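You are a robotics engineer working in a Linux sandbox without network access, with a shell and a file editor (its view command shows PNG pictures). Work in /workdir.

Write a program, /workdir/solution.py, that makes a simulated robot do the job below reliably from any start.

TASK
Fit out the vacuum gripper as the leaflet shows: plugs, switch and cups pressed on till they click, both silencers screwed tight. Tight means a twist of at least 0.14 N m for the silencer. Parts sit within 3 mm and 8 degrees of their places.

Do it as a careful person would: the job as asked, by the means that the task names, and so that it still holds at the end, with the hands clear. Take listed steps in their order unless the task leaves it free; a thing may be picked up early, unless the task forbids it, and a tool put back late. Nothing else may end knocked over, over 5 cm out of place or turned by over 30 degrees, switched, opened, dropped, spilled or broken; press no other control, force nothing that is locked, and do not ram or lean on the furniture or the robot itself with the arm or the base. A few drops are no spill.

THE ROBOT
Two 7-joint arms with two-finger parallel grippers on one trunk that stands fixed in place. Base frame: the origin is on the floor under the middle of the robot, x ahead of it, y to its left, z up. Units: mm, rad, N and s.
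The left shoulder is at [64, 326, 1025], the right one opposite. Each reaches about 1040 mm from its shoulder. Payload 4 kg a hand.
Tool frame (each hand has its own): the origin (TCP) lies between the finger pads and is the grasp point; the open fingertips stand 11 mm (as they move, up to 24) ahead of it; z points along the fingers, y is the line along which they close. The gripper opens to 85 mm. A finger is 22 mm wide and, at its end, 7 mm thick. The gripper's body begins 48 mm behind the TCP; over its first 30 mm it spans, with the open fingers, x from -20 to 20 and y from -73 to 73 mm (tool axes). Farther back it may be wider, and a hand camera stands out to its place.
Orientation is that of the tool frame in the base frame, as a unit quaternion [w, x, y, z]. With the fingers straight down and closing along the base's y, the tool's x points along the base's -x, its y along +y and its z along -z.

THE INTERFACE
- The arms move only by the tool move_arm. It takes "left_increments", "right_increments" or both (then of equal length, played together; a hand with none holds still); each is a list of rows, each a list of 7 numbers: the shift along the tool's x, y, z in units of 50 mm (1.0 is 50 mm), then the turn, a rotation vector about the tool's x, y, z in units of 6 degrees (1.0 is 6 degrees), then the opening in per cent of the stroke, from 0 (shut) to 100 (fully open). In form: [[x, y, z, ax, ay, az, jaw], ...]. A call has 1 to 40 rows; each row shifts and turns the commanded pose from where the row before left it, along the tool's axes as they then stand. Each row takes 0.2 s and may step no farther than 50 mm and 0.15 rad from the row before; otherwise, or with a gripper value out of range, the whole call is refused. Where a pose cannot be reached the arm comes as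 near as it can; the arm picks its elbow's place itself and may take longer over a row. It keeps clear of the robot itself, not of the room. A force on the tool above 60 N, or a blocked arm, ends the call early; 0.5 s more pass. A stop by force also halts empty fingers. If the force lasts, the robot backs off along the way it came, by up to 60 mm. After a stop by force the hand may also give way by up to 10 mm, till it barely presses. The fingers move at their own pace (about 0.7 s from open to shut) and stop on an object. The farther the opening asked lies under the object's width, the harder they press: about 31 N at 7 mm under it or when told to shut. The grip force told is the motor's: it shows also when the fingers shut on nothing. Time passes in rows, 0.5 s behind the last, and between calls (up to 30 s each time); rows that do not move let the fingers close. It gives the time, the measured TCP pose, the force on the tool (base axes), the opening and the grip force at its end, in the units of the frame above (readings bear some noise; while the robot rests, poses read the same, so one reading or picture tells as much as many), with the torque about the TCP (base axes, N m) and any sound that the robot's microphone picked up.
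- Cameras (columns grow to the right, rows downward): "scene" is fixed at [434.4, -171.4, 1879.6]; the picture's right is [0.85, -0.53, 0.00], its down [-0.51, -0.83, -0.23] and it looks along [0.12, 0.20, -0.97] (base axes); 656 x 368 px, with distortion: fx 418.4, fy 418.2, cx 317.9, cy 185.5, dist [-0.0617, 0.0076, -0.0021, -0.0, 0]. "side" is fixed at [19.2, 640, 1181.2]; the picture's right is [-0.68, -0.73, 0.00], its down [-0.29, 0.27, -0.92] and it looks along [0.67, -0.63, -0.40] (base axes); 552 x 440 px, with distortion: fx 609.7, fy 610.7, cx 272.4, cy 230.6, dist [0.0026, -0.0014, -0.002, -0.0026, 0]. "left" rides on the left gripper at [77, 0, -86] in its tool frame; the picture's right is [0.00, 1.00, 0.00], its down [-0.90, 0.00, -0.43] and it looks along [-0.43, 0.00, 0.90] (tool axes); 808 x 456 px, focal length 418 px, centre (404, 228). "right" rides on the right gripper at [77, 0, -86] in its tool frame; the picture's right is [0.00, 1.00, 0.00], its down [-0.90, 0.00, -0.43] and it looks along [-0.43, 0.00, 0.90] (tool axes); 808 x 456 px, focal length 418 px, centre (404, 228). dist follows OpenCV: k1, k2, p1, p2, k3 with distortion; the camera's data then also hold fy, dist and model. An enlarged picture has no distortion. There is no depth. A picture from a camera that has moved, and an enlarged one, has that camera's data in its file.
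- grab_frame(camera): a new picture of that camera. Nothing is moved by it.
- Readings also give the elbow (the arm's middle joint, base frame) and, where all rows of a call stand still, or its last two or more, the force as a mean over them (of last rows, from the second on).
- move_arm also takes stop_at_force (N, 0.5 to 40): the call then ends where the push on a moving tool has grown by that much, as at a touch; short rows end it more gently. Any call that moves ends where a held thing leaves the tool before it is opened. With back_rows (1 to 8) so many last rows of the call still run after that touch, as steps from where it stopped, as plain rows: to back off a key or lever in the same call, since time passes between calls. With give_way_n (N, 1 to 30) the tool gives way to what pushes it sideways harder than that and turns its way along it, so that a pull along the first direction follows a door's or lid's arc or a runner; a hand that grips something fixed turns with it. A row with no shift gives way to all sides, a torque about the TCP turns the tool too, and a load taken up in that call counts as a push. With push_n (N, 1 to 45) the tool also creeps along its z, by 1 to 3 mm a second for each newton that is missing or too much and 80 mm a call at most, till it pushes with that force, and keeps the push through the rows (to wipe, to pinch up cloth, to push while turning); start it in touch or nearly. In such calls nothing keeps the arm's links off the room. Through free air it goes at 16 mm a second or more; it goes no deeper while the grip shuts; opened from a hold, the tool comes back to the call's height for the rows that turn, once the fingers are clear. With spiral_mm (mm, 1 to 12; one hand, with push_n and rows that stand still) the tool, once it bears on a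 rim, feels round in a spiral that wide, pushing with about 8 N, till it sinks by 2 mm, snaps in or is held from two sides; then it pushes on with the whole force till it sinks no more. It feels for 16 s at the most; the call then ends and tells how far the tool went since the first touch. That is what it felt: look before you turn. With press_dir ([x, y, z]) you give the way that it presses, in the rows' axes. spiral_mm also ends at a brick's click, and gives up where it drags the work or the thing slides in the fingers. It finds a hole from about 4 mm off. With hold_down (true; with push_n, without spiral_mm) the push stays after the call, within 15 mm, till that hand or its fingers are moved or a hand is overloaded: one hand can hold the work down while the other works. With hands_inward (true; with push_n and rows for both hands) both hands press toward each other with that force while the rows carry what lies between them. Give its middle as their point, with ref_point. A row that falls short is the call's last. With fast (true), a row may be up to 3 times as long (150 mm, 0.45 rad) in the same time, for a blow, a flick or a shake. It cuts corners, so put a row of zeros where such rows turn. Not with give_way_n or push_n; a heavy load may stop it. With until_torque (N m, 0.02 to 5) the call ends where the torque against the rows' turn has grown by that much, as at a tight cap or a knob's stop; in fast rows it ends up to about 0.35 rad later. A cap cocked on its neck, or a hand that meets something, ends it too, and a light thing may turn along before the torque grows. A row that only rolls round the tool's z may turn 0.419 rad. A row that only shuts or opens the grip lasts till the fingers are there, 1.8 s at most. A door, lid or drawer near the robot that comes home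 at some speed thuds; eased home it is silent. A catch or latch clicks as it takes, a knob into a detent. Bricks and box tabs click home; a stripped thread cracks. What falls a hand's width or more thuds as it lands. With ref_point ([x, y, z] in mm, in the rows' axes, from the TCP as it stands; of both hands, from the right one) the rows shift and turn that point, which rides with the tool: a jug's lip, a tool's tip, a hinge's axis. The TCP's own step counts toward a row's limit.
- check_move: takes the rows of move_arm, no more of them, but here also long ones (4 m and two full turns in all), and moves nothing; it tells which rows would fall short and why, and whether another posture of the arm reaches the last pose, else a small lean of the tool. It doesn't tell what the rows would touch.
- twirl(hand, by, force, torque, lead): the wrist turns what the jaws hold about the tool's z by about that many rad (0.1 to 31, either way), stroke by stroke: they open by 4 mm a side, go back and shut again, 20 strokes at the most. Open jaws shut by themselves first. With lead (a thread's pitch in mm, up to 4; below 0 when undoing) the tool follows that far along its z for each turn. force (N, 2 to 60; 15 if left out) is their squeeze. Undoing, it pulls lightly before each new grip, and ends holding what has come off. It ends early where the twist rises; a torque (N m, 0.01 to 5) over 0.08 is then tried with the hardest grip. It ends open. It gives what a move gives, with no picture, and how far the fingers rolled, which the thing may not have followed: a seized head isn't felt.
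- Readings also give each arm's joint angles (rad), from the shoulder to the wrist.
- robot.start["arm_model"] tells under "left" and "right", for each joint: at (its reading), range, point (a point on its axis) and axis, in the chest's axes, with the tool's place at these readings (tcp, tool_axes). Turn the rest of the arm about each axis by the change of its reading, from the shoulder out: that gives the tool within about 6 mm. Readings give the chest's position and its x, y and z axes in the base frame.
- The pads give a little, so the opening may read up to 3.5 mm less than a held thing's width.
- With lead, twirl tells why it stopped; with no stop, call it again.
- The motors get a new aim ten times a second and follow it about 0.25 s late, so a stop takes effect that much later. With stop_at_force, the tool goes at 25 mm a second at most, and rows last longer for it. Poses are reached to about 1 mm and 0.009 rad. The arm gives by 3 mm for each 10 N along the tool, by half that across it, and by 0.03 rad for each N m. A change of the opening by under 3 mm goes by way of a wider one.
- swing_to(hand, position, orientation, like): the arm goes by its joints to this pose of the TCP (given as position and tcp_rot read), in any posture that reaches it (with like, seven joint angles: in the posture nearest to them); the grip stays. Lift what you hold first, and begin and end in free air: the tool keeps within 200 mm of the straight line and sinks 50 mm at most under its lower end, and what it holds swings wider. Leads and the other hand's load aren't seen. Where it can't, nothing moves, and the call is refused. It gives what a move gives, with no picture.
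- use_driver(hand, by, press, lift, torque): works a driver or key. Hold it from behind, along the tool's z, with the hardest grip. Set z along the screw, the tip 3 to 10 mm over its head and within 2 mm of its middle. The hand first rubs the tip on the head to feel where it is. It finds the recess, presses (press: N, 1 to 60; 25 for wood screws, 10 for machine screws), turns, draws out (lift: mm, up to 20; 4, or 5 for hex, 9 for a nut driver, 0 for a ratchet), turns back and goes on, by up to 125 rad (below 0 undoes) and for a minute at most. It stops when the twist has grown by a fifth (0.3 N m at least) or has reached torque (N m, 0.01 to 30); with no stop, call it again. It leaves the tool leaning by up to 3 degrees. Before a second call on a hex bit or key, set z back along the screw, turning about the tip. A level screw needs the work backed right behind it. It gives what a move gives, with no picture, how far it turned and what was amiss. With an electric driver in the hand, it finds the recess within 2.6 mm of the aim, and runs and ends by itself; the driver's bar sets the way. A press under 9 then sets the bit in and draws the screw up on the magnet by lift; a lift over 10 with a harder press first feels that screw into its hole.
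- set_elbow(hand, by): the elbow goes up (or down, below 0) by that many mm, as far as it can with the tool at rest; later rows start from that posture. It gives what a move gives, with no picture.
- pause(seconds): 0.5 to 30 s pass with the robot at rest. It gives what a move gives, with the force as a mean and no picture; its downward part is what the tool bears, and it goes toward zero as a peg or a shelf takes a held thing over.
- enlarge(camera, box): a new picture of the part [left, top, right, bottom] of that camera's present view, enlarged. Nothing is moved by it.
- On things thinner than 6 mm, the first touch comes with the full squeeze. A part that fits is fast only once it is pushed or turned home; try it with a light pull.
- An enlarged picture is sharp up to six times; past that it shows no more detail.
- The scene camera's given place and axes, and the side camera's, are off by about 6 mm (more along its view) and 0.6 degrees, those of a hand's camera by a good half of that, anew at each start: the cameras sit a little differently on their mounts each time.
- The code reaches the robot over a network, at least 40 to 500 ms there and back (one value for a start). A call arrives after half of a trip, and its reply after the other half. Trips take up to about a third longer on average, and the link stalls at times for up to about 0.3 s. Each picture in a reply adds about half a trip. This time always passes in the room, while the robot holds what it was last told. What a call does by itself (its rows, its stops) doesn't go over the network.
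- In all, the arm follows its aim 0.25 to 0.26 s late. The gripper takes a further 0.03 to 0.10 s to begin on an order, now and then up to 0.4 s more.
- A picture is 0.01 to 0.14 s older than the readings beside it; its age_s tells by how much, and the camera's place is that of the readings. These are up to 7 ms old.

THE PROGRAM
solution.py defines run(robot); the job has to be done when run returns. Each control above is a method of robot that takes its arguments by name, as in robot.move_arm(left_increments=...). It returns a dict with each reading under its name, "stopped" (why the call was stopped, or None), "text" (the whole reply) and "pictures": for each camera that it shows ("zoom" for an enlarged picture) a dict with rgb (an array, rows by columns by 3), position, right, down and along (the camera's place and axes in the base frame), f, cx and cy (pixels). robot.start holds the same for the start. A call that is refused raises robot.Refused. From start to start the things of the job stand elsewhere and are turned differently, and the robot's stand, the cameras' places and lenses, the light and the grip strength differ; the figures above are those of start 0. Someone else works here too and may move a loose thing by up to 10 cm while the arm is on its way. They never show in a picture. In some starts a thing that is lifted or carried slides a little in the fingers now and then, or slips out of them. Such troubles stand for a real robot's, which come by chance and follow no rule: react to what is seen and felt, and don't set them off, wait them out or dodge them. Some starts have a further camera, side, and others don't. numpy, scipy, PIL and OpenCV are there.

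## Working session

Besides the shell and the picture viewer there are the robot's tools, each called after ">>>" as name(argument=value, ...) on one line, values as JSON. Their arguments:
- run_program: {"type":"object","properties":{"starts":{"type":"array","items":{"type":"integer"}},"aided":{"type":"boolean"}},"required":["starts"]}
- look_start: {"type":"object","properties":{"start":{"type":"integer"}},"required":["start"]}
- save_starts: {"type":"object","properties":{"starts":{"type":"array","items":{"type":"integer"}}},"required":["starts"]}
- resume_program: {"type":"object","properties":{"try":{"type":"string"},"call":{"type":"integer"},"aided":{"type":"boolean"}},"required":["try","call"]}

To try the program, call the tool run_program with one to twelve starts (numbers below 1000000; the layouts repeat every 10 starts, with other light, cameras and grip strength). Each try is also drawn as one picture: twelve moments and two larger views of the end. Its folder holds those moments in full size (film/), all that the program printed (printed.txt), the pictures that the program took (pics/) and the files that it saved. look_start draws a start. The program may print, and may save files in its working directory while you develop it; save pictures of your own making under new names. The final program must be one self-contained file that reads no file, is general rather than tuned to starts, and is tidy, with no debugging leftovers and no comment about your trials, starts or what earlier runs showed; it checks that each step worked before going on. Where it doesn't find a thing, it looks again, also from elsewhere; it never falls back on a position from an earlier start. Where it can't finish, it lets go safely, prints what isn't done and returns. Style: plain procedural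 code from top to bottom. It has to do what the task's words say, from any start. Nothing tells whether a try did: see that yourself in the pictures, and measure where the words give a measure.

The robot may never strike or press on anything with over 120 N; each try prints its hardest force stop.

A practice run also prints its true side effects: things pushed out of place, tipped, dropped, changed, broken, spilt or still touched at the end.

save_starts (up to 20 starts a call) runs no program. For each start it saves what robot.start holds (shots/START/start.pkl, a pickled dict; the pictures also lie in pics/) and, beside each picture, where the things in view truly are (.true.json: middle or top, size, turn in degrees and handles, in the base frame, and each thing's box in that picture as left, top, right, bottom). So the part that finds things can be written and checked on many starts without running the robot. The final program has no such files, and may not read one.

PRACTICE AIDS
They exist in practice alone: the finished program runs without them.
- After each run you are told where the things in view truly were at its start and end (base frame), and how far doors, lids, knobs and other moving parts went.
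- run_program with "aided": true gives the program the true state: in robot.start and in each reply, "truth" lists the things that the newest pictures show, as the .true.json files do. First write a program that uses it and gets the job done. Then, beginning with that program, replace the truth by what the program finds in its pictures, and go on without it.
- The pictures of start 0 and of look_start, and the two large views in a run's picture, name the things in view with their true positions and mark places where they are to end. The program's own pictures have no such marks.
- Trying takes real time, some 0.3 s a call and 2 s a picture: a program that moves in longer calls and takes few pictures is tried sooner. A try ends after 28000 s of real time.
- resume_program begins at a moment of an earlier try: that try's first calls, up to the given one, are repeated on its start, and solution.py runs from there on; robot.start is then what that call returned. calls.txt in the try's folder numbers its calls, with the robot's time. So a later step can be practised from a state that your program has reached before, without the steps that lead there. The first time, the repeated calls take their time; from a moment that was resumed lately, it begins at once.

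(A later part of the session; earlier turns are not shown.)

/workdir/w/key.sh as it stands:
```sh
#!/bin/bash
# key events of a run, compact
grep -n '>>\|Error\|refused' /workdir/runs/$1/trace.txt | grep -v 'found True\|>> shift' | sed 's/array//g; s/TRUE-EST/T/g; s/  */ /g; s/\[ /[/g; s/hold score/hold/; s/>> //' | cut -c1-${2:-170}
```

>>> run_program(starts=[120,121,122,123,124,125,126,127,128,129], aided=true)

```text
start 120: the program ran to its end; ended at 1647 s after 728 calls; force stops 0; side effects: none; picture: runs/020_start120/film.png
truly, at the start (base frame, mm): spacer sleeve middle [688.0, 297.0, 755.0], turned 65.0 degrees; spacer sleeve middle [630.0, 328.0, 755.0], turned 55.0 degrees; spacer sleeve middle [607.0, -173.0, 755.0], turned 137.0 degrees; spacer sleeve middle [516.0, 10.0, 755.0], turned -23.0 degrees; pump cartridge middle [581.0, 74.0, 766.0], turned 176.0 degrees; locating pin middle [848.0, 184.0, 763.0], turned 99.0 degrees; pump cartridge middle [588.0, 268.0, 766.0], turned 94.0 degrees; locating pin middle [593.0, 8.0, 763.0], turned -176.0 degrees; suction cup middle [579.0, 202.0, 757.0], turned 97.0 degrees; suction cup middle [533.0, 308.0, 757.0], turned -68.0 degrees; suction cup middle [554.0, -262.0, 757.0], turned -148.0 degrees; suction cup middle [697.0, -416.0, 757.0], turned -175.0 degrees; silencer middle [565.0, 129.0, 762.0], turned -55.0 degrees; blanking plug middle [927.0, -241.0, 755.0], turned -15.0 degrees; silencer middle [603.0, -119.0, 762.0], turned 178.0 degrees; blanking plug middle [568.0, -489.0, 755.0], turned 109.0 degrees
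truly, at the end (base frame, mm): spacer sleeve middle [772.0, 65.0, 805.0], turned 30.0 degrees; spacer sleeve middle [668.0, -135.0, 805.0], turned 9.0 degrees; spacer sleeve middle [772.0, -135.0, 805.0], turned 136.0 degrees; spacer sleeve middle [668.0, 65.0, 805.0], turned -24.0 degrees; pump cartridge middle [768.0, 10.0, 816.0], turned 161.0 degrees; locating pin middle [720.0, -139.0, 813.0], turned 70.0 degrees; pump cartridge middle [768.0, -50.0, 816.0], turned 65.0 degrees; locating pin middle [720.0, 69.0, 813.0], turned -161.0 degrees; suction cup middle [772.0, 65.0, 837.0], turned 52.0 degrees; suction cup middle [668.0, 65.0, 837.0], turned -98.0 degrees; suction cup middle [772.0, -135.0, 837.0], turned -147.0 degrees; suction cup middle [668.0, -135.0, 837.0], turned -146.0 degrees; silencer middle [768.0, -50.0, 826.0], turned -84.0 degrees; blanking plug middle [670.0, -85.0, 807.0], turned 2.0 degrees; silencer middle [768.0, 10.0, 826.0], turned -167.0 degrees; blanking plug middle [718.0, 10.0, 807.0], turned -176.0 degrees
Done.
cpu 205 calls 728 views 123 t 1647 {'PLAN call': 21, 'STAGE': 3, 'SLID': 12, '>> things': 1}

start 121: the program ran to its end; ended at 1190 s after 568 calls; force stops 0; side effects: none; picture: runs/020_start121/film.png
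truly, at the start (base frame, mm): spacer sleeve middle [713.0, -454.0, 755.0], turned -177.0 degrees; spacer sleeve middle [732.0, -172.0, 755.0], turned 10.0 degrees; spacer sleeve middle [202.0, -604.0, 755.0], turned -165.0 degrees; spacer sleeve middle [212.0, -753.0, 755.0], turned -21.0 degrees; pump cartridge middle [757.0, -375.0, 766.0], turned -174.0 degrees; locating pin middle [411.0, -370.0, 763.0], turned -120.0 degrees; pump cartridge middle [642.0, -539.0, 766.0], turned 45.0 degrees; locating pin middle [544.0, -213.0, 763.0], turned 142.0 degrees; suction cup middle [377.0, -432.0, 757.0], turned 138.0 degrees; suction cup middle [616.0, -176.0, 757.0], turned -50.0 degrees; suction cup middle [333.0, -499.0, 757.0], turned -12.0 degrees; suction cup middle [311.0, -410.0, 757.0], turned 16.0 degrees; silencer middle [801.0, -314.0, 762.0], turned -1.0 degrees; blanking plug middle [145.0, -678.0, 755.0], turned 37.0 degrees; silencer middle [251.0, -458.0, 762.0], turned 112.0 degrees; blanking plug middle [439.0, -774.0, 755.0], turned -63.0 degrees
truly, at the end (base frame, mm): spacer sleeve middle [627.0, -465.0, 805.0], turned -162.0 degrees; spacer sleeve middle [553.0, -391.0, 805.0], turned 116.0 degrees; spacer sleeve middle [412.0, -533.0, 805.0], turned -180.0 degrees; spacer sleeve middle [486.0, -606.0, 805.0], turned 25.0 degrees; pump cartridge middle [543.0, -543.0, 816.0], turned 158.0 degrees; locating pin middle [593.0, -425.0, 813.0], turned -134.0 degrees; pump cartridge middle [586.0, -501.0, 816.0], turned 44.0 degrees; locating pin middle [446.0, -572.0, 813.0], turned 97.0 degrees; suction cup middle [627.0, -465.0, 837.0], turned 137.0 degrees; suction cup middle [554.0, -391.0, 837.0], turned -66.0 degrees; suction cup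 middle [486.0, -606.0, 837.0], turned -11.0 degrees; suction cup middle [412.0, -532.0, 837.0], turned 2.0 degrees; silencer middle [585.0, -501.0, 826.0], turned -16.0 degrees; blanking plug middle [550.0, -465.0, 807.0], turned 54.0 degrees; silencer middle [543.0, -543.0, 826.0], turned 113.0 degrees; blanking plug middle [449.0, -499.0, 807.0], turned -48.0 degrees
Done.
cpu 128 calls 568 views 100 t 1190 {'PLAN call': 17, 'SLID': 3, '>> things': 1}

start 122: the program ran to its end; ended at 484 s after 165 calls; force stops 0; side effects: none; picture: runs/020_start122/film.png
truly, at the start (base frame, mm): spacer sleeve middle [773.0, 308.0, 755.0], turned 21.0 degrees; spacer sleeve middle [542.0, 278.0, 755.0], turned 0.0 degrees; spacer sleeve middle [578.0, -294.0, 755.0], turned 124.0 degrees; spacer sleeve middle [664.0, -442.0, 755.0], turned -94.0 degrees; pump cartridge middle [758.0, 190.0, 772.0], turned -134.0 degrees; locating pin middle [519.0, -12.0, 763.0], turned 87.0 degrees; pump cartridge middle [616.0, 344.0, 766.0], turned 85.0 degrees; locating pin middle [601.0, 264.0, 763.0], turned 90.0 degrees; suction cup middle [605.0, 57.0, 757.0], turned 75.0 degrees; suction cup middle [620.0, -65.0, 757.0], turned -116.0 degrees; suction cup middle [720.0, -415.0, 757.0], turned 77.0 degrees; suction cup middle [542.0, -177.0, 757.0], turned 38.0 degrees; silencer middle [539.0, 70.0, 762.0], turned 49.0 degrees; blanking plug middle [629.0, 8.0, 755.0], turned 95.0 degrees; silencer middle [805.0, -366.0, 762.0], turned 57.0 degrees; blanking plug middle [612.0, -379.0, 755.0], turned 6.0 degrees
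truly, at the end (base frame, mm): spacer sleeve middle [773.0, 308.0, 755.0], turned 21.0 degrees; spacer sleeve middle [542.0, 278.0, 755.0], turned 0.0 degrees; spacer sleeve middle [578.0, -294.0, 755.0], turned 124.0 degrees; spacer sleeve middle [664.0, -442.0, 755.0], turned -94.0 degrees; pump cartridge middle [758.0, 190.0, 772.0], turned -134.0 degrees; locating pin middle [519.0, -12.0, 763.0], turned 87.0 degrees; pump cartridge middle [616.0, 344.0, 766.0], turned 85.0 degrees; locating pin middle [601.0, 264.0, 763.0], turned 90.0 degrees; suction cup middle [605.0, 57.0, 757.0], turned 75.0 degrees; suction cup middle [620.0, -65.0, 757.0], turned -116.0 degrees; suction cup middle [720.0, -415.0, 757.0], turned 77.0 degrees; suction cup middle [542.0, -177.0, 757.0], turned 38.0 degrees; silencer middle [539.0, 70.0, 762.0], turned 49.0 degrees; blanking plug middle [670.0, -85.0, 807.0], turned 110.0 degrees; silencer middle [805.0, -366.0, 762.0], turned 57.0 degrees; blanking plug middle [843.0, -20.0, 748.0], turned -171.0 degrees
Not done: plug, switch, pin, pin, cartridge, cartridge, silencer, silencer, sleeve, sleeve, sleeve, sleeve, cup, cup, cup, cup
cpu 150 calls 165 views 46 t 484 {'PLAN call': 3, 'LOST': 1, 'FAILED': 1, '>> things': 3}

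start 123: the program ran to its end; ended at 1854 s after 870 calls; force stops 0; side effects: none; picture: runs/020_start123/film.png
truly, at the start (base frame, mm): spacer sleeve middle [595.0, 175.0, 755.0], turned -68.0 degrees; spacer sleeve middle [807.0, 174.0, 755.0], turned -21.0 degrees; spacer sleeve middle [597.0, -133.0, 755.0], turned 159.0 degrees; spacer sleeve middle [530.0, -263.0, 755.0], turned -131.0 degrees; pump cartridge middle [537.0, 21.0, 766.0], turned -179.0 degrees; locating pin middle [558.0, -67.0, 763.0], turned -145.0 degrees; pump cartridge middle [602.0, 98.0, 766.0], turned -7.0 degrees; locating pin middle [641.0, 274.0, 763.0], turned -173.0 degrees; suction cup middle [567.0, -202.0, 757.0], turned 108.0 degrees; suction cup middle [589.0, 43.0, 757.0], turned 125.0 degrees; suction cup middle [820.0, -405.0, 757.0], turned 147.0 degrees; suction cup middle [554.0, -320.0, 757.0], turned -154.0 degrees; silencer middle [545.0, 210.0, 762.0], turned -105.0 degrees; blanking plug middle [663.0, -462.0, 755.0], turned -70.0 degrees; silencer middle [571.0, -513.0, 762.0], turned -107.0 degrees; blanking plug middle [570.0, -416.0, 755.0], turned 80.0 degrees
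truly, at the end (base frame, mm): spacer sleeve middle [668.0, 15.0, 805.0], turned -86.0 degrees; spacer sleeve middle [772.0, 15.0, 805.0], turned -34.0 degrees; spacer sleeve middle [772.0, -185.0, 805.0], turned 159.0 degrees; spacer sleeve middle [668.0, -185.0, 805.0], turned -132.0 degrees; pump cartridge middle [768.0, -100.0, 816.0], turned 166.0 degrees; locating pin middle [720.0, 19.0, 813.0], turned -145.0 degrees; pump cartridge middle [768.0, -40.0, 816.0], turned -12.0 degrees; locating pin middle [720.0, -189.0, 813.0], turned 158.0 degrees; suction cup middle [772.0, -185.0, 837.0], turned 108.0 degrees; suction cup middle [772.0, 15.0, 837.0], turned 126.0 degrees; suction cup middle [668.0, -185.0, 837.0], turned 162.0 degrees; suction cup middle [668.0, 15.0, 837.0], turned -124.0 degrees; silencer middle [768.0, -40.0, 826.0], turned -68.0 degrees; blanking plug middle [670.0, -135.0, 807.0], turned -25.0 degrees; silencer middle [768.0, -100.0, 826.0], turned 103.0 degrees; blanking plug middle [718.0, -40.0, 807.0], turned 154.0 degrees
Done.
cpu 319 calls 869 views 147 t 1854 {'PLAN call': 21, 'STAGE': 2, 'LOST': 1, 'SLID': 8, '>> things': 4, 'spiral_mm': 4, 'home None': 4}

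start 124: the program ran to its end; ended at 1252 s after 680 calls; force stops 0; side effects: none; picture: runs/020_start124/film.png
truly, at the start (base frame, mm): spacer sleeve middle [712.0, -186.0, 755.0], turned -2.0 degrees; spacer sleeve middle [889.0, -466.0, 755.0], turned -61.0 degrees; spacer sleeve middle [535.0, -736.0, 755.0], turned 28.0 degrees; spacer sleeve middle [442.0, -532.0, 755.0], turned 22.0 degrees; pump cartridge middle [544.0, -423.0, 766.0], turned -10.0 degrees; locating pin middle [766.0, -463.0, 763.0], turned -2.0 degrees; pump cartridge middle [565.0, -328.0, 766.0], turned -59.0 degrees; locating pin middle [792.0, -373.0, 769.0], turned 106.0 degrees; suction cup middle [646.0, -305.0, 757.0], turned -70.0 degrees; suction cup middle [501.0, -510.0, 757.0], turned -149.0 degrees; suction cup middle [408.0, -837.0, 757.0], turned 21.0 degrees; suction cup middle [387.0, -573.0, 757.0], turned 47.0 degrees; silencer middle [783.0, -280.0, 762.0], turned 144.0 degrees; blanking plug middle [435.0, -469.0, 755.0], turned -85.0 degrees; silencer middle [514.0, -847.0, 762.0], turned -109.0 degrees; blanking plug middle [327.0, -527.0, 755.0], turned -95.0 degrees
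truly, at the end (base frame, mm): spacer sleeve middle [659.0, -427.0, 805.0], turned -32.0 degrees; spacer sleeve middle [518.0, -568.0, 805.0], turned -76.0 degrees; spacer sleeve middle [591.0, -641.0, 805.0], turned 43.0 degrees; spacer sleeve middle [733.0, -500.0, 805.0], turned 53.0 degrees; pump cartridge middle [691.0, -536.0, 816.0], turned -10.0 degrees; locating pin middle [700.0, -460.0, 813.0], turned -48.0 degrees; pump cartridge middle [649.0, -579.0, 816.0], turned -90.0 degrees; locating pin middle [552.0, -607.0, 813.0], turned 75.0 degrees; suction cup middle [733.0, -500.0, 837.0], turned -86.0 degrees; suction cup middle [592.0, -641.0, 837.0], turned -150.0 degrees; suction cup middle [518.0, -568.0, 837.0], turned 50.0 degrees; suction cup middle [660.0, -426.0, 837.0], turned 63.0 degrees; silencer middle [692.0, -536.0, 826.0], turned 129.0 degrees; blanking plug middle [555.0, -534.0, 807.0], turned -85.0 degrees; silencer middle [649.0, -578.0, 826.0], turned -93.0 degrees; blanking plug middle [656.0, -501.0, 807.0], turned -80.0 degrees
Done.
cpu 108 calls 680 views 106 t 1252 {'PLAN call': 18, 'SLID': 7, '>> things': 1, 'spiral_mm': 3, 'home None': 2}

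start 125: the program ran to its end; ended at 1340 s after 516 calls; force stops 0; side effects: none; picture: runs/020_start125/film.png
truly, at the start (base frame, mm): spacer sleeve middle [384.0, -365.0, 755.0], turned 104.0 degrees; spacer sleeve middle [549.0, -180.0, 755.0], turned -89.0 degrees; spacer sleeve middle [155.0, -661.0, 755.0], turned 99.0 degrees; spacer sleeve middle [251.0, -831.0, 755.0], turned 169.0 degrees; pump cartridge middle [646.0, -114.0, 766.0], turned -111.0 degrees; locating pin middle [525.0, -265.0, 763.0], turned 15.0 degrees; pump cartridge middle [609.0, -164.0, 747.0], turned -39.0 degrees; locating pin middle [709.0, -312.0, 746.0], turned -130.0 degrees; suction cup middle [270.0, -508.0, 757.0], turned -41.0 degrees; suction cup middle [653.0, -412.0, 757.0], turned -1.0 degrees; suction cup middle [423.0, -403.0, 757.0], turned 148.0 degrees; suction cup middle [515.0, -714.0, 757.0], turned 141.0 degrees; silencer middle [703.0, -355.0, 762.0], turned -29.0 degrees; blanking plug middle [320.0, -465.0, 755.0], turned 114.0 degrees; silencer middle [367.0, -787.0, 762.0], turned 118.0 degrees; blanking plug middle [260.0, -719.0, 755.0], turned 143.0 degrees
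truly, at the end (base frame, mm): spacer sleeve middle [384.0, -365.0, 755.0], turned 104.0 degrees; spacer sleeve middle [549.0, -180.0, 755.0], turned -89.0 degrees; spacer sleeve middle [155.0, -661.0, 755.0], turned 99.0 degrees; spacer sleeve middle [251.0, -831.0, 755.0], turned 169.0 degrees; pump cartridge middle [646.0, -114.0, 766.0], turned -111.0 degrees; locating pin middle [683.0, -522.0, 746.0], turned 72.0 degrees; pump cartridge middle [609.0, -164.0, 747.0], turned -39.0 degrees; locating pin middle [336.0, -888.0, 746.0], turned 172.0 degrees; suction cup middle [270.0, -508.0, 757.0], turned -41.0 degrees; suction cup middle [653.0, -412.0, 757.0], turned -1.0 degrees; suction cup middle [423.0, -403.0, 757.0], turned 148.0 degrees; suction cup middle [515.0, -714.0, 757.0], turned 141.0 degrees; silencer middle [703.0, -355.0, 762.0], turned -29.0 degrees; blanking plug middle [449.0, -499.0, 807.0], turned 115.0 degrees; silencer middle [367.0, -787.0, 762.0], turned 118.0 degrees; blanking plug middle [550.0, -465.0, 807.0], turned -172.0 degrees
Not done: pin, pin, cartridge, cartridge, silencer, silencer, sleeve, sleeve, sleeve, sleeve, cup, cup, cup, cup
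cpu 435 calls 516 views 120 t 1340 {'PLAN call': 18, 'STAGE': 10, 'SLID': 12, 'FAILED': 4, '>> things': 7, 'spiral_mm': 3, 'home None': 2}

start 126: the program ran to its end; ended at 2553 s after 1111 calls; force stops 0; side effects: none; picture: runs/020_start126/film.png
truly, at the start (base frame, mm): spacer sleeve middle [430.0, -438.0, 755.0], turned 99.0 degrees; spacer sleeve middle [535.0, -274.0, 755.0], turned 158.0 degrees; spacer sleeve middle [368.0, -856.0, 755.0], turned -126.0 degrees; spacer sleeve middle [343.0, -756.0, 755.0], turned -83.0 degrees; pump cartridge middle [731.0, -439.0, 766.0], turned 113.0 degrees; locating pin middle [510.0, -680.0, 763.0], turned -133.0 degrees; pump cartridge middle [282.0, -478.0, 766.0], turned 38.0 degrees; locating pin middle [385.0, -414.0, 763.0], turned -3.0 degrees; suction cup middle [638.0, -352.0, 757.0], turned 29.0 degrees; suction cup middle [483.0, -327.0, 757.0], turned 10.0 degrees; suction cup middle [74.0, -818.0, 757.0], turned 128.0 degrees; suction cup middle [383.0, -499.0, 757.0], turned 77.0 degrees; silencer middle [645.0, -453.0, 762.0], turned -87.0 degrees; blanking plug middle [249.0, -503.0, 755.0], turned 0.0 degrees; silencer middle [301.0, -896.0, 762.0], turned 21.0 degrees; blanking plug middle [253.0, -649.0, 755.0], turned 86.0 degrees
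truly, at the end (base frame, mm): spacer sleeve middle [522.0, -571.0, 805.0], turned 129.0 degrees; spacer sleeve middle [306.0, -638.0, 805.0], turned 112.0 degrees; spacer sleeve middle [380.0, -712.0, 805.0], turned -110.0 degrees; spacer sleeve middle [448.0, -497.0, 805.0], turned 5.0 degrees; locating pin middle [340.0, -678.0, 813.0], turned -7.0 degrees; pump cartridge middle [480.0, -607.0, 816.0], turned 47.0 degrees; locating pin middle [487.0, -531.0, 813.0], turned -32.0 degrees; suction cup middle [448.0, -497.0, 837.0], turned -1.0 degrees; suction cup middle [380.0, -712.0, 837.0], turned -35.0 degrees; suction cup middle [306.0, -639.0, 837.0], turned 174.0 degrees; suction cup middle [521.0, -571.0, 837.0], turned 93.0 degrees; silencer middle [479.0, -607.0, 826.0], turned -102.0 degrees; blanking plug middle [444.0, -571.0, 807.0], turned 14.0 degrees; silencer middle [437.0, -649.0, 826.0], turned 36.0 degrees; blanking plug middle [343.0, -605.0, 807.0], turned 37.0 degrees; vacuum switch middle [390.0, -564.0, 810.0], turned -135.0 degrees
Done.
cpu 233 calls 1111 views 175 t 2552 {'PLAN call': 29, 'STAGE': 5, 'SLID': 29, 'FAILED': 2, '>> things': 3, 'spiral_mm': 9, 'home None': 6}

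start 127: the program ran to its end; ended at 1392 s after 591 calls; force stops 0; side effects: none; picture: runs/020_start127/film.png
truly, at the start (base frame, mm): spacer sleeve middle [637.0, -200.0, 755.0], turned 45.0 degrees; spacer sleeve middle [465.0, -279.0, 755.0], turned 9.0 degrees; spacer sleeve middle [376.0, -555.0, 755.0], turned -179.0 degrees; spacer sleeve middle [173.0, -715.0, 755.0], turned -156.0 degrees; pump cartridge middle [599.0, -374.0, 766.0], turned 159.0 degrees; locating pin middle [391.0, -484.0, 763.0], turned 117.0 degrees; pump cartridge middle [390.0, -409.0, 766.0], turned -23.0 degrees; locating pin middle [826.0, -350.0, 763.0], turned -10.0 degrees; suction cup middle [446.0, -395.0, 757.0], turned -123.0 degrees; suction cup middle [583.0, -244.0, 757.0], turned 123.0 degrees; suction cup middle [472.0, -704.0, 757.0], turned -11.0 degrees; suction cup middle [328.0, -398.0, 757.0], turned -80.0 degrees; silencer middle [646.0, -125.0, 762.0], turned 117.0 degrees; blanking plug middle [366.0, -803.0, 755.0], turned -42.0 degrees; silencer middle [237.0, -587.0, 762.0], turned -46.0 degrees; blanking plug middle [295.0, -859.0, 755.0], turned 145.0 degrees
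truly, at the end (base frame, mm): spacer sleeve middle [486.0, -606.0, 805.0], turned 0.0 degrees; spacer sleeve middle [627.0, -464.0, 805.0], turned 9.0 degrees; spacer sleeve middle [554.0, -391.0, 805.0], turned -44.0 degrees; spacer sleeve middle [412.0, -532.0, 805.0], turned -112.0 degrees; pump cartridge middle [586.0, -501.0, 816.0], turned 99.0 degrees; locating pin middle [593.0, -425.0, 813.0], turned 132.0 degrees; pump cartridge middle [543.0, -543.0, 816.0], turned -38.0 degrees; locating pin middle [446.0, -572.0, 813.0], turned -40.0 degrees; suction cup middle [627.0, -465.0, 837.0], turned -123.0 degrees; suction cup middle [554.0, -391.0, 837.0], turned 108.0 degrees; suction cup middle [486.0, -606.0, 837.0], turned 4.0 degrees; suction cup middle [412.0, -532.0, 837.0], turned -94.0 degrees; silencer middle [585.0, -501.0, 826.0], turned 117.0 degrees; blanking plug middle [449.0, -499.0, 807.0], turned -12.0 degrees; silencer middle [543.0, -543.0, 826.0], turned -50.0 degrees; blanking plug middle [550.0, -465.0, 807.0], turned -169.0 degrees
Done.
cpu 134 calls 591 views 115 t 1392 {'PLAN call': 19, 'SLID': 4, 'FAILED': 2, 'NEIGHBOUR': 1, '>> things': 3}

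start 128: the program ran to its end; ended at 1272 s after 649 calls; force stops 0; side effects: none; picture: runs/020_start128/film.png
truly, at the start (base frame, mm): spacer sleeve middle [542.0, -270.0, 755.0], turned 15.0 degrees; spacer sleeve middle [618.0, -549.0, 755.0], turned 33.0 degrees; spacer sleeve middle [132.0, -655.0, 755.0], turned 143.0 degrees; spacer sleeve middle [398.0, -803.0, 755.0], turned 55.0 degrees; pump cartridge middle [409.0, -480.0, 766.0], turned 76.0 degrees; locating pin middle [634.0, -305.0, 763.0], turned -143.0 degrees; pump cartridge middle [557.0, -422.0, 772.0], turned 75.0 degrees; locating pin middle [332.0, -608.0, 763.0], turned -150.0 degrees; suction cup middle [344.0, -491.0, 757.0], turned 98.0 degrees; suction cup middle [722.0, -368.0, 757.0], turned -99.0 degrees; suction cup middle [253.0, -643.0, 757.0], turned -70.0 degrees; suction cup middle [200.0, -765.0, 757.0], turned 137.0 degrees; silencer middle [439.0, -377.0, 762.0], turned -172.0 degrees; blanking plug middle [317.0, -891.0, 755.0], turned 87.0 degrees; silencer middle [135.0, -908.0, 762.0], turned -150.0 degrees; blanking plug middle [264.0, -722.0, 761.0], turned -171.0 degrees
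truly, at the end (base frame, mm): spacer sleeve middle [483.0, -533.0, 805.0], turned -16.0 degrees; spacer sleeve middle [556.0, -606.0, 805.0], turned 48.0 degrees; spacer sleeve middle [341.0, -673.0, 805.0], turned 91.0 degrees; spacer sleeve middle [415.0, -747.0, 805.0], turned 115.0 degrees; pump cartridge middle [515.0, -642.0, 816.0], turned 76.0 degrees; locating pin middle [375.0, -713.0, 813.0], turned -113.0 degrees; pump cartridge middle [472.0, -685.0, 816.0], turned 45.0 degrees; locating pin middle [522.0, -566.0, 813.0], turned -135.0 degrees; suction cup middle [556.0, -606.0, 837.0], turned 112.0 degrees; suction cup middle [483.0, -532.0, 837.0], turned -39.0 degrees; suction cup middle [415.0, -747.0, 837.0], turned -56.0 degrees; suction cup middle [342.0, -674.0, 837.0], turned 168.0 degrees; silencer middle [515.0, -642.0, 826.0], turned 158.0 degrees; blanking plug middle [479.0, -607.0, 807.0], turned 117.0 degrees; silencer middle [472.0, -684.0, 826.0], turned -105.0 degrees; blanking plug middle [378.0, -640.0, 807.0], turned -147.0 degrees
Done.
cpu 191 calls 649 views 128 t 1272 {'PLAN call': 20, 'STAGE': 1, 'LOST': 1, 'SLID': 5, 'FAILED': 2, '>> things': 4}

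start 129: the program ran to its end; ended at 1863 s after 899 calls; force stops 0; side effects: none; picture: runs/020_start129/film.png
truly, at the start (base frame, mm): spacer sleeve middle [649.0, -611.0, 755.0], turned -99.0 degrees; spacer sleeve middle [743.0, -194.0, 755.0], turned 33.0 degrees; spacer sleeve middle [341.0, -475.0, 755.0], turned 142.0 degrees; spacer sleeve middle [358.0, -853.0, 755.0], turned 7.0 degrees; pump cartridge middle [857.0, -303.0, 766.0], turned 76.0 degrees; locating pin middle [550.0, -370.0, 763.0], turned 102.0 degrees; pump cartridge middle [782.0, -401.0, 766.0], turned 78.0 degrees; locating pin middle [581.0, -345.0, 763.0], turned 44.0 degrees; suction cup middle [653.0, -198.0, 757.0], turned -80.0 degrees; suction cup middle [442.0, -445.0, 757.0], turned -116.0 degrees; suction cup middle [395.0, -505.0, 757.0], turned -58.0 degrees; suction cup middle [478.0, -345.0, 757.0], turned -10.0 degrees; silencer middle [666.0, -123.0, 762.0], turned -55.0 degrees; blanking plug middle [475.0, -692.0, 755.0], turned 164.0 degrees; silencer middle [311.0, -586.0, 762.0], turned -117.0 degrees; blanking plug middle [624.0, -405.0, 755.0], turned -88.0 degrees
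truly, at the end (base frame, mm): spacer sleeve middle [662.0, -500.0, 805.0], turned -68.0 degrees; spacer sleeve middle [589.0, -426.0, 805.0], turned 107.0 degrees; spacer sleeve middle [521.0, -642.0, 805.0], turned 143.0 degrees; spacer sleeve middle [447.0, -567.0, 805.0], turned 37.0 degrees; locating pin middle [629.0, -461.0, 813.0], turned 87.0 degrees; pump cartridge middle [621.0, -536.0, 816.0], turned 63.0 degrees; locating pin middle [482.0, -607.0, 813.0], turned 10.0 degrees; suction cup middle [448.0, -568.0, 837.0], turned -125.0 degrees; suction cup middle [663.0, -500.0, 837.0], turned -116.0 degrees; suction cup middle [521.0, -641.0, 837.0], turned -59.0 degrees; suction cup middle [589.0, -426.0, 837.0], turned -26.0 degrees; silencer middle [578.0, -578.0, 826.0], turned -175.0 degrees; blanking plug middle [484.0, -534.0, 807.0], turned -167.0 degrees; silencer middle [621.0, -536.0, 826.0], turned -87.0 degrees; blanking plug middle [585.0, -501.0, 807.0], turned -148.0 degrees; vacuum switch middle [531.0, -493.0, 810.0], turned -135.0 degrees
Done.
cpu 193 calls 899 views 139 t 1863 {'PLAN call': 21, 'STAGE': 1, 'SLID': 17, 'FAILED': 1, '>> things': 3, 'spiral_mm': 4, 'home None': 4}
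```

```bash
cd /workdir; pkill -f mon.sh; sort -k2 -n w/mon.txt | tail -2; w/key.sh 020_start122 220; w/key.sh 020_start125 220
```

```text
80:things 14 views; missing {} lea[-62 169]:1.02 lef[-219 -13]:0.84 rig[234 -39]:0.69 cup[30 -100]:0.93 cup[-92 -114]:0.85 cup[141 -178]:0.84 plu[343 -107]:0.82 cup[379 0]:0.77 car[-379 -104]:0.72 plu[-44 -90]:0.70 swi[2
81:PLAN call 80 plug [50. -50. 2.] ('plug', ([-44., -90., -50.]), 'right', (0, 0), ([4. , 0. , 41.4]), 'c1.7', 'seat')
97:hold n19 -1.00 T [0.1 1. -0.9] tilt 1
102:home home depth 12 off [-0.3 0.7 0. ] ['snap']
111:rise 0.0 score 0.80 T [-0.4 1.1 -0.4] tilt 0
113:PLAN call 105 plug [-45. -2. 2.] ('plug', ([343., -107., -50.]), 'right', (0, -20), ([11.2, 0. , 42.2]), 'c4.3', 'seat')
128:TRAVEL FAILED
130:LOST plug
134:rise None score 0.00 T [94.6 -46.9 -0.4] tilt 0
149:things 6 views; missing {} lea[-62 169]:1.02 lef[-219 -13]:0.84 rig[234 -39]:0.69 cup[30 -100]:0.89 cup[-92 -114]:0.88 cup[142 -178]:0.83 cup[379 0]:0.81 car[-379 -104]:0.74 swi[236 90]:0.67 car[-225 38]:0.64 plu[-30
166:things 13 views; missing {} lea[-62 169]:1.02 lef[-219 -13]:0.84 rig[234 -39]:0.69 cup[30 -100]:0.89 cup[-92 -114]:0.88 cup[142 -178]:0.87 cup[380 0]:0.85 car[-379 -104]:0.73 swi[236 90]:0.70 car[-225 37]:0.61 plu[-3
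167:PLAN call 164 plug [-45. -2. 2.] None
33:things 10 views; missing {} lea[-9 225]:0.51 lef[-224 -75]:0.86 rig[234 -40]:0.76 cup[-155 33]:0.95 cup[1 -136]:0.92 cup[156 149]:0.91 cup[183 -169]:0.90 plu[339 -28]:0.85 plu[117 -165]:0.84 car[-361 -182]:0.78 swi[91
34:PLAN call 35 plug [50. -50. 2.] ('plug', ([117., -165., -50.]), 'right', (0, -10), ([3.6, 0. , 43.1]), 'c2.3', 'seat')
49:hold n62 0.62 T [0.2 0.7 0.1] tilt 0
54:home home depth 12 off [-0.6 -0.3 0.3] ['snap']
62:rise 0.5 score 0.82 T [-0. -0.5 0.2] tilt 0
64:PLAN call 58 plug [-45. -2. 2.] ('plug', ([339., -28., -50.]), 'right', (0, 0), ([0. , 0. , 41.4]), 'c1.3', 'seat')
81:hold n61 0.28 T [-0.1 -0.6 0.4] tilt 0 SLID 0.65 [0. 0. -1.5] turn 0.0 T [-0.1 -0.6 -1.1] tilt 0
91:home home depth 12 off [-0.8 0.3 1.6] ['snap']
96:rise 0.5 score 0.82 T [-0.5 -1.1 0.2] tilt 0
98:PLAN call 85 switch [-12. -46. 1.5] ('switch', ([91., -104., -50.]), 'right', (0, 0), ([4. , 0. , 38.9]), 'c0.8', 'seat')
105:found False switch [91.5 -104.6 -50. ] score 0.02 sight 0.83 
107:PICK FAILED
120:things 7 views; missing {} lea[-9 225]:0.51 lef[-224 -75]:0.86 rig[234 -40]:0.76 cup[155 149]:0.94 cup[-156 33]:0.92 cup[183 -169]:0.91 cup[1 -136]:0.87 car[-361 -181]:0.68 car[-273 -170]L:0.70 sle[425 45]:0.93 sil[-
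135:things 14 views; missing {} lea[-9 225]:0.51 lef[-224 -75]:0.86 rig[234 -40]:0.76 cup[-156 33]:0.94 cup[156 149]:0.93 cup[184 -169]:0.93 cup[1 -136]:0.87 car[-362 -182]:0.78 car[-273 -170]L:0.70 swi[30 -121]L:0.59 sl
136:PLAN call 131 switch [-12. -46. 1.5] ('switch', ([30., -121., -36.]), 'right', (1, -90), ([11. , 0. , 20.4]), 'c7.0', 'STAGE [395. 157. -36.]')
153:hold n171 0.42 SLID 0.55 [-0. 0. 1.5] turn 0.0 
158:PLAN call 150 switch [-12. -46. 1.5] ('switch', ([396., 157., -36.]), 'right', (3, 52), ([-13.3, 0. , 27. ]), 'c7.0', 'STAGE [0. 140. -50.]')
173:hold n202 0.77 
178:PLAN call 167 switch [-12. -46. 1.5] ('switch', ([-0., 140., -50.]), 'right', (2, 0), ([0. , 0. , 35.9]), 'c0.4', 'seat')
194:hold n184 0.60 SLID 0.80 [-1.5 -0. 1. ] turn 0.0 
206:home home depth 12.0 off [1.1 -1.1 -1.6] ['snap']
211:rise 0.0 score 0.68 
213:PLAN call 195 pin [-104. 0. 0.] ('pin', ([-168., -161., -50.]), 'right', (0, 0), ([0. , 0. , 44.5]), 'c1.1', 'seat')
228:hold n73 0.22 T [-0. -0.2 0.2] tilt 0 SLID 0.41 [5.9 -0. 2.4] turn 12.0 T [0.5 -1.2 3.1] tilt 0
233:hold n73 0.02 T [0.2 0.1 3.4] tilt 12 SLID 0.28 [3.8 0. 18.1] turn 0.0 T [0.2 0.1 21.9] tilt 12
256:caught False
261:caught False
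262:home None depth 16 off [-2.6 3.1 -12.7] []
267:hold n73 -0.13 T [0.1 -0.5 22.1] tilt 11 SLID 0.46 [4.7 0. 9.7] turn 3.0 T [0.8 -1.7 32.6] tilt 11
281:caught False
289:caught False
290:home None depth 16 off [7.6 4.5 -16.3] []
295:hold n73 0.09 T [-0.5 0.4 32.8] tilt 15 SLID 0.15 [-0.3 0. -1. ] turn 0.0 T [-0.5 0.4 31.8] tilt 15
300:PLAN call 268 pin [-104. 0. 0.] ('pin', ([-1., 140., -50.]), 'right', (0, 0), ([0. , 0. , 44.5]), 'c1.0', 'seat')
304:found False pin [-0.6 139.5 -50. ] score 0.17 sight 1.00 T [-11.6 10.8 -16.8] tilt 90
306:PICK FAILED
310:rise None score 0.05 T [-162.1 1.2 -66.8] tilt 90
323:things 7 views; missing {} lea[-9 225]:0.51 lef[-224 -75]:0.86 rig[234 -40]:0.76 cup[156 149]:0.94 cup[183 -169]:0.92 cup[-156 33]:0.92 cup[1 -136]:0.89 car[-361 -181]:0.63 car[-274 -170]L:0.68 sle[425 45]:0.94 sil[-
324:PLAN call 293 pin [-104. 0. 0.] ('pin', ([-263., -22., -44.]), 'right', (0, 90), ([-15. , 0. , 22.5]), 'c3.2', 'STAGE [-201. 143. -44.]')
345:rise None score 0.05 T [0.6 146.9 -66.8] tilt 90
358:things 6 views; missing {} lea[-9 225]:0.51 lef[-224 -75]:0.86 rig[234 -40]:0.76 cup[155 149]:0.94 cup[183 -169]:0.92 cup[-156 33]:0.92 cup[1 -136]:0.86 car[-362 -182]:0.68 car[-274 -170]L:0.67 sil[-232 28]:0.90 sle[
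359:PLAN call 329 pin [-104. 0. 0.] ('pin', ([-92., 127., -44.]), 'right', (0, 90), ([-15. , 0. , 22.5]), 'c2.2', 'STAGE [-201. 143. -44.]')
379:rise None score 0.03 T [-1.6 -153.7 -66.8] tilt 90
392:things 6 views; missing {} lea[-9 225]:0.51 lef[-224 -75]:0.86 rig[234 -40]:0.76 cup[156 149]:0.94 cup[-156 33]:0.93 cup[183 -169]:0.92 cup[1 -136]:0.87 car[-361 -181]:0.73 car[-274 -170]L:0.70 sle[425 45]:0.91 sil[-
393:PLAN call 364 pin [-104. 0. 0.] ('pin', ([-116., -142., -44.]), 'right', (0, -90), ([15. , 0. , 22.5]), 'c1.7', 'STAGE [-180. 143. -44.]')
410:hold n37 0.36 T [0.3 7.6 -0.4] tilt 91
415:PLAN call 383 pin [-104. 0. 0.] ('pin', ([-180., 143., -44.]), 'right', (0, 52), ([-14.9, 0. , 38.4]), 'c7.6', 'STAGE [240. 140. -50.]')
420:PICK FAILED
421:PLAN call 387 pin [-104. 0. 0.] ('pin', ([-185., 147., -44.]), 'right', (0, -90), ([15. , 0. , 22.5]), 'c1.8', 'STAGE [418. 154. -44.]')
437:hold n38 0.31 T [5.9 4.2 0.4] tilt 92
442:PLAN call 405 pin [-104. 0. 0.] ('pin', ([5., 136., -44.]), 'right', (0, 90), ([-15. , 0. , 22.5]), 'c2.4', 'STAGE [-180. 143. -44.]')
457:hold n69 0.31 T [0.1 -0.1 -0.1] tilt 92 SLID 0.45 [0. -0. -1.5] turn 0.0 T [0.1 -0.1 -1.6] tilt 92
462:PLAN call 422 pin [-104. 0. 0.] ('pin', ([-180., 143., -44.]), 'right', (0, 52), ([-14.9, 0. , 38.4]), 'c7.6', 'STAGE [240. 140. -50.]')
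479:hold n77 -0.11 T [0.5 0.1 3.3] tilt 0 SLID 0.51 [1.3 0. 1.7] turn 0.0 T [0.4 -2. 3.3] tilt 0
484:hold n77 0.44 T [-0.1 -2.2 2.6] tilt 0
489:PLAN call 445 pin [-104. 0. 0.] ('pin', ([240., 140., -50.]), 'right', (0, 0), ([0. , 0. , 44.5]), 'c1.0', 'seat')
504:hold n75 0.24 T [0.3 -0.4 -0. ] tilt 0 SLID 0.44 [7.1 0. 2.6] turn 15.0 T [0.9 -1.4 3.4] tilt 0
509:hold n75 -0.03 T [0.5 0. 4. ] tilt 15 SLID 0.37 [-3.5 -0.1 23.3] turn -18.0 T [-0.7 2.1 26.8] tilt 15
514:hold n75 0.00 T [3.5 -5.5 25.8] tilt 3 SLID 0.44 [7.1 -0. -2.9] turn 7.5 T [5.5 -8.8 22.7] tilt 3
519:hold n75 0.04 T [2.8 -7. 23.8] tilt 5
524:PLAN call 474 pin [-104. 0. 0.] ('pin', ([-0., 140., -50.]), 'right', (0, 0), ([0. , 0. , 44.5]), 'c1.0', 'seat')
528:found False pin [-0.3 139.7 -50. ] score 0.15 sight 1.00 T [4.3 -32.5 -16.8] tilt 90
530:PICK FAILED
534:rise None score 0.03 T [108.1 107.2 -66.8] tilt 90
547:things 7 views; missing {} lea[-9 225]:0.51 lef[-224 -75]:0.86 rig[234 -40]:0.76 cup[156 149]:0.94 cup[-156 33]:0.91 cup[183 -169]:0.91 cup[0 -136]:0.87 car[-361 -181]:0.68 car[-274 -170]L:0.67 sle[425 45]:0.92 sil[-
548:PLAN call 499 pin [-104. 0. 0.] ('pin', ([3., 131., -44.]), 'right', (0, -90), ([15. , 0. , 22.5]), 'c1.9', 'STAGE [-201. 143. -44.]')sort: cannot read: w/mon.txt: No such file or directory
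```

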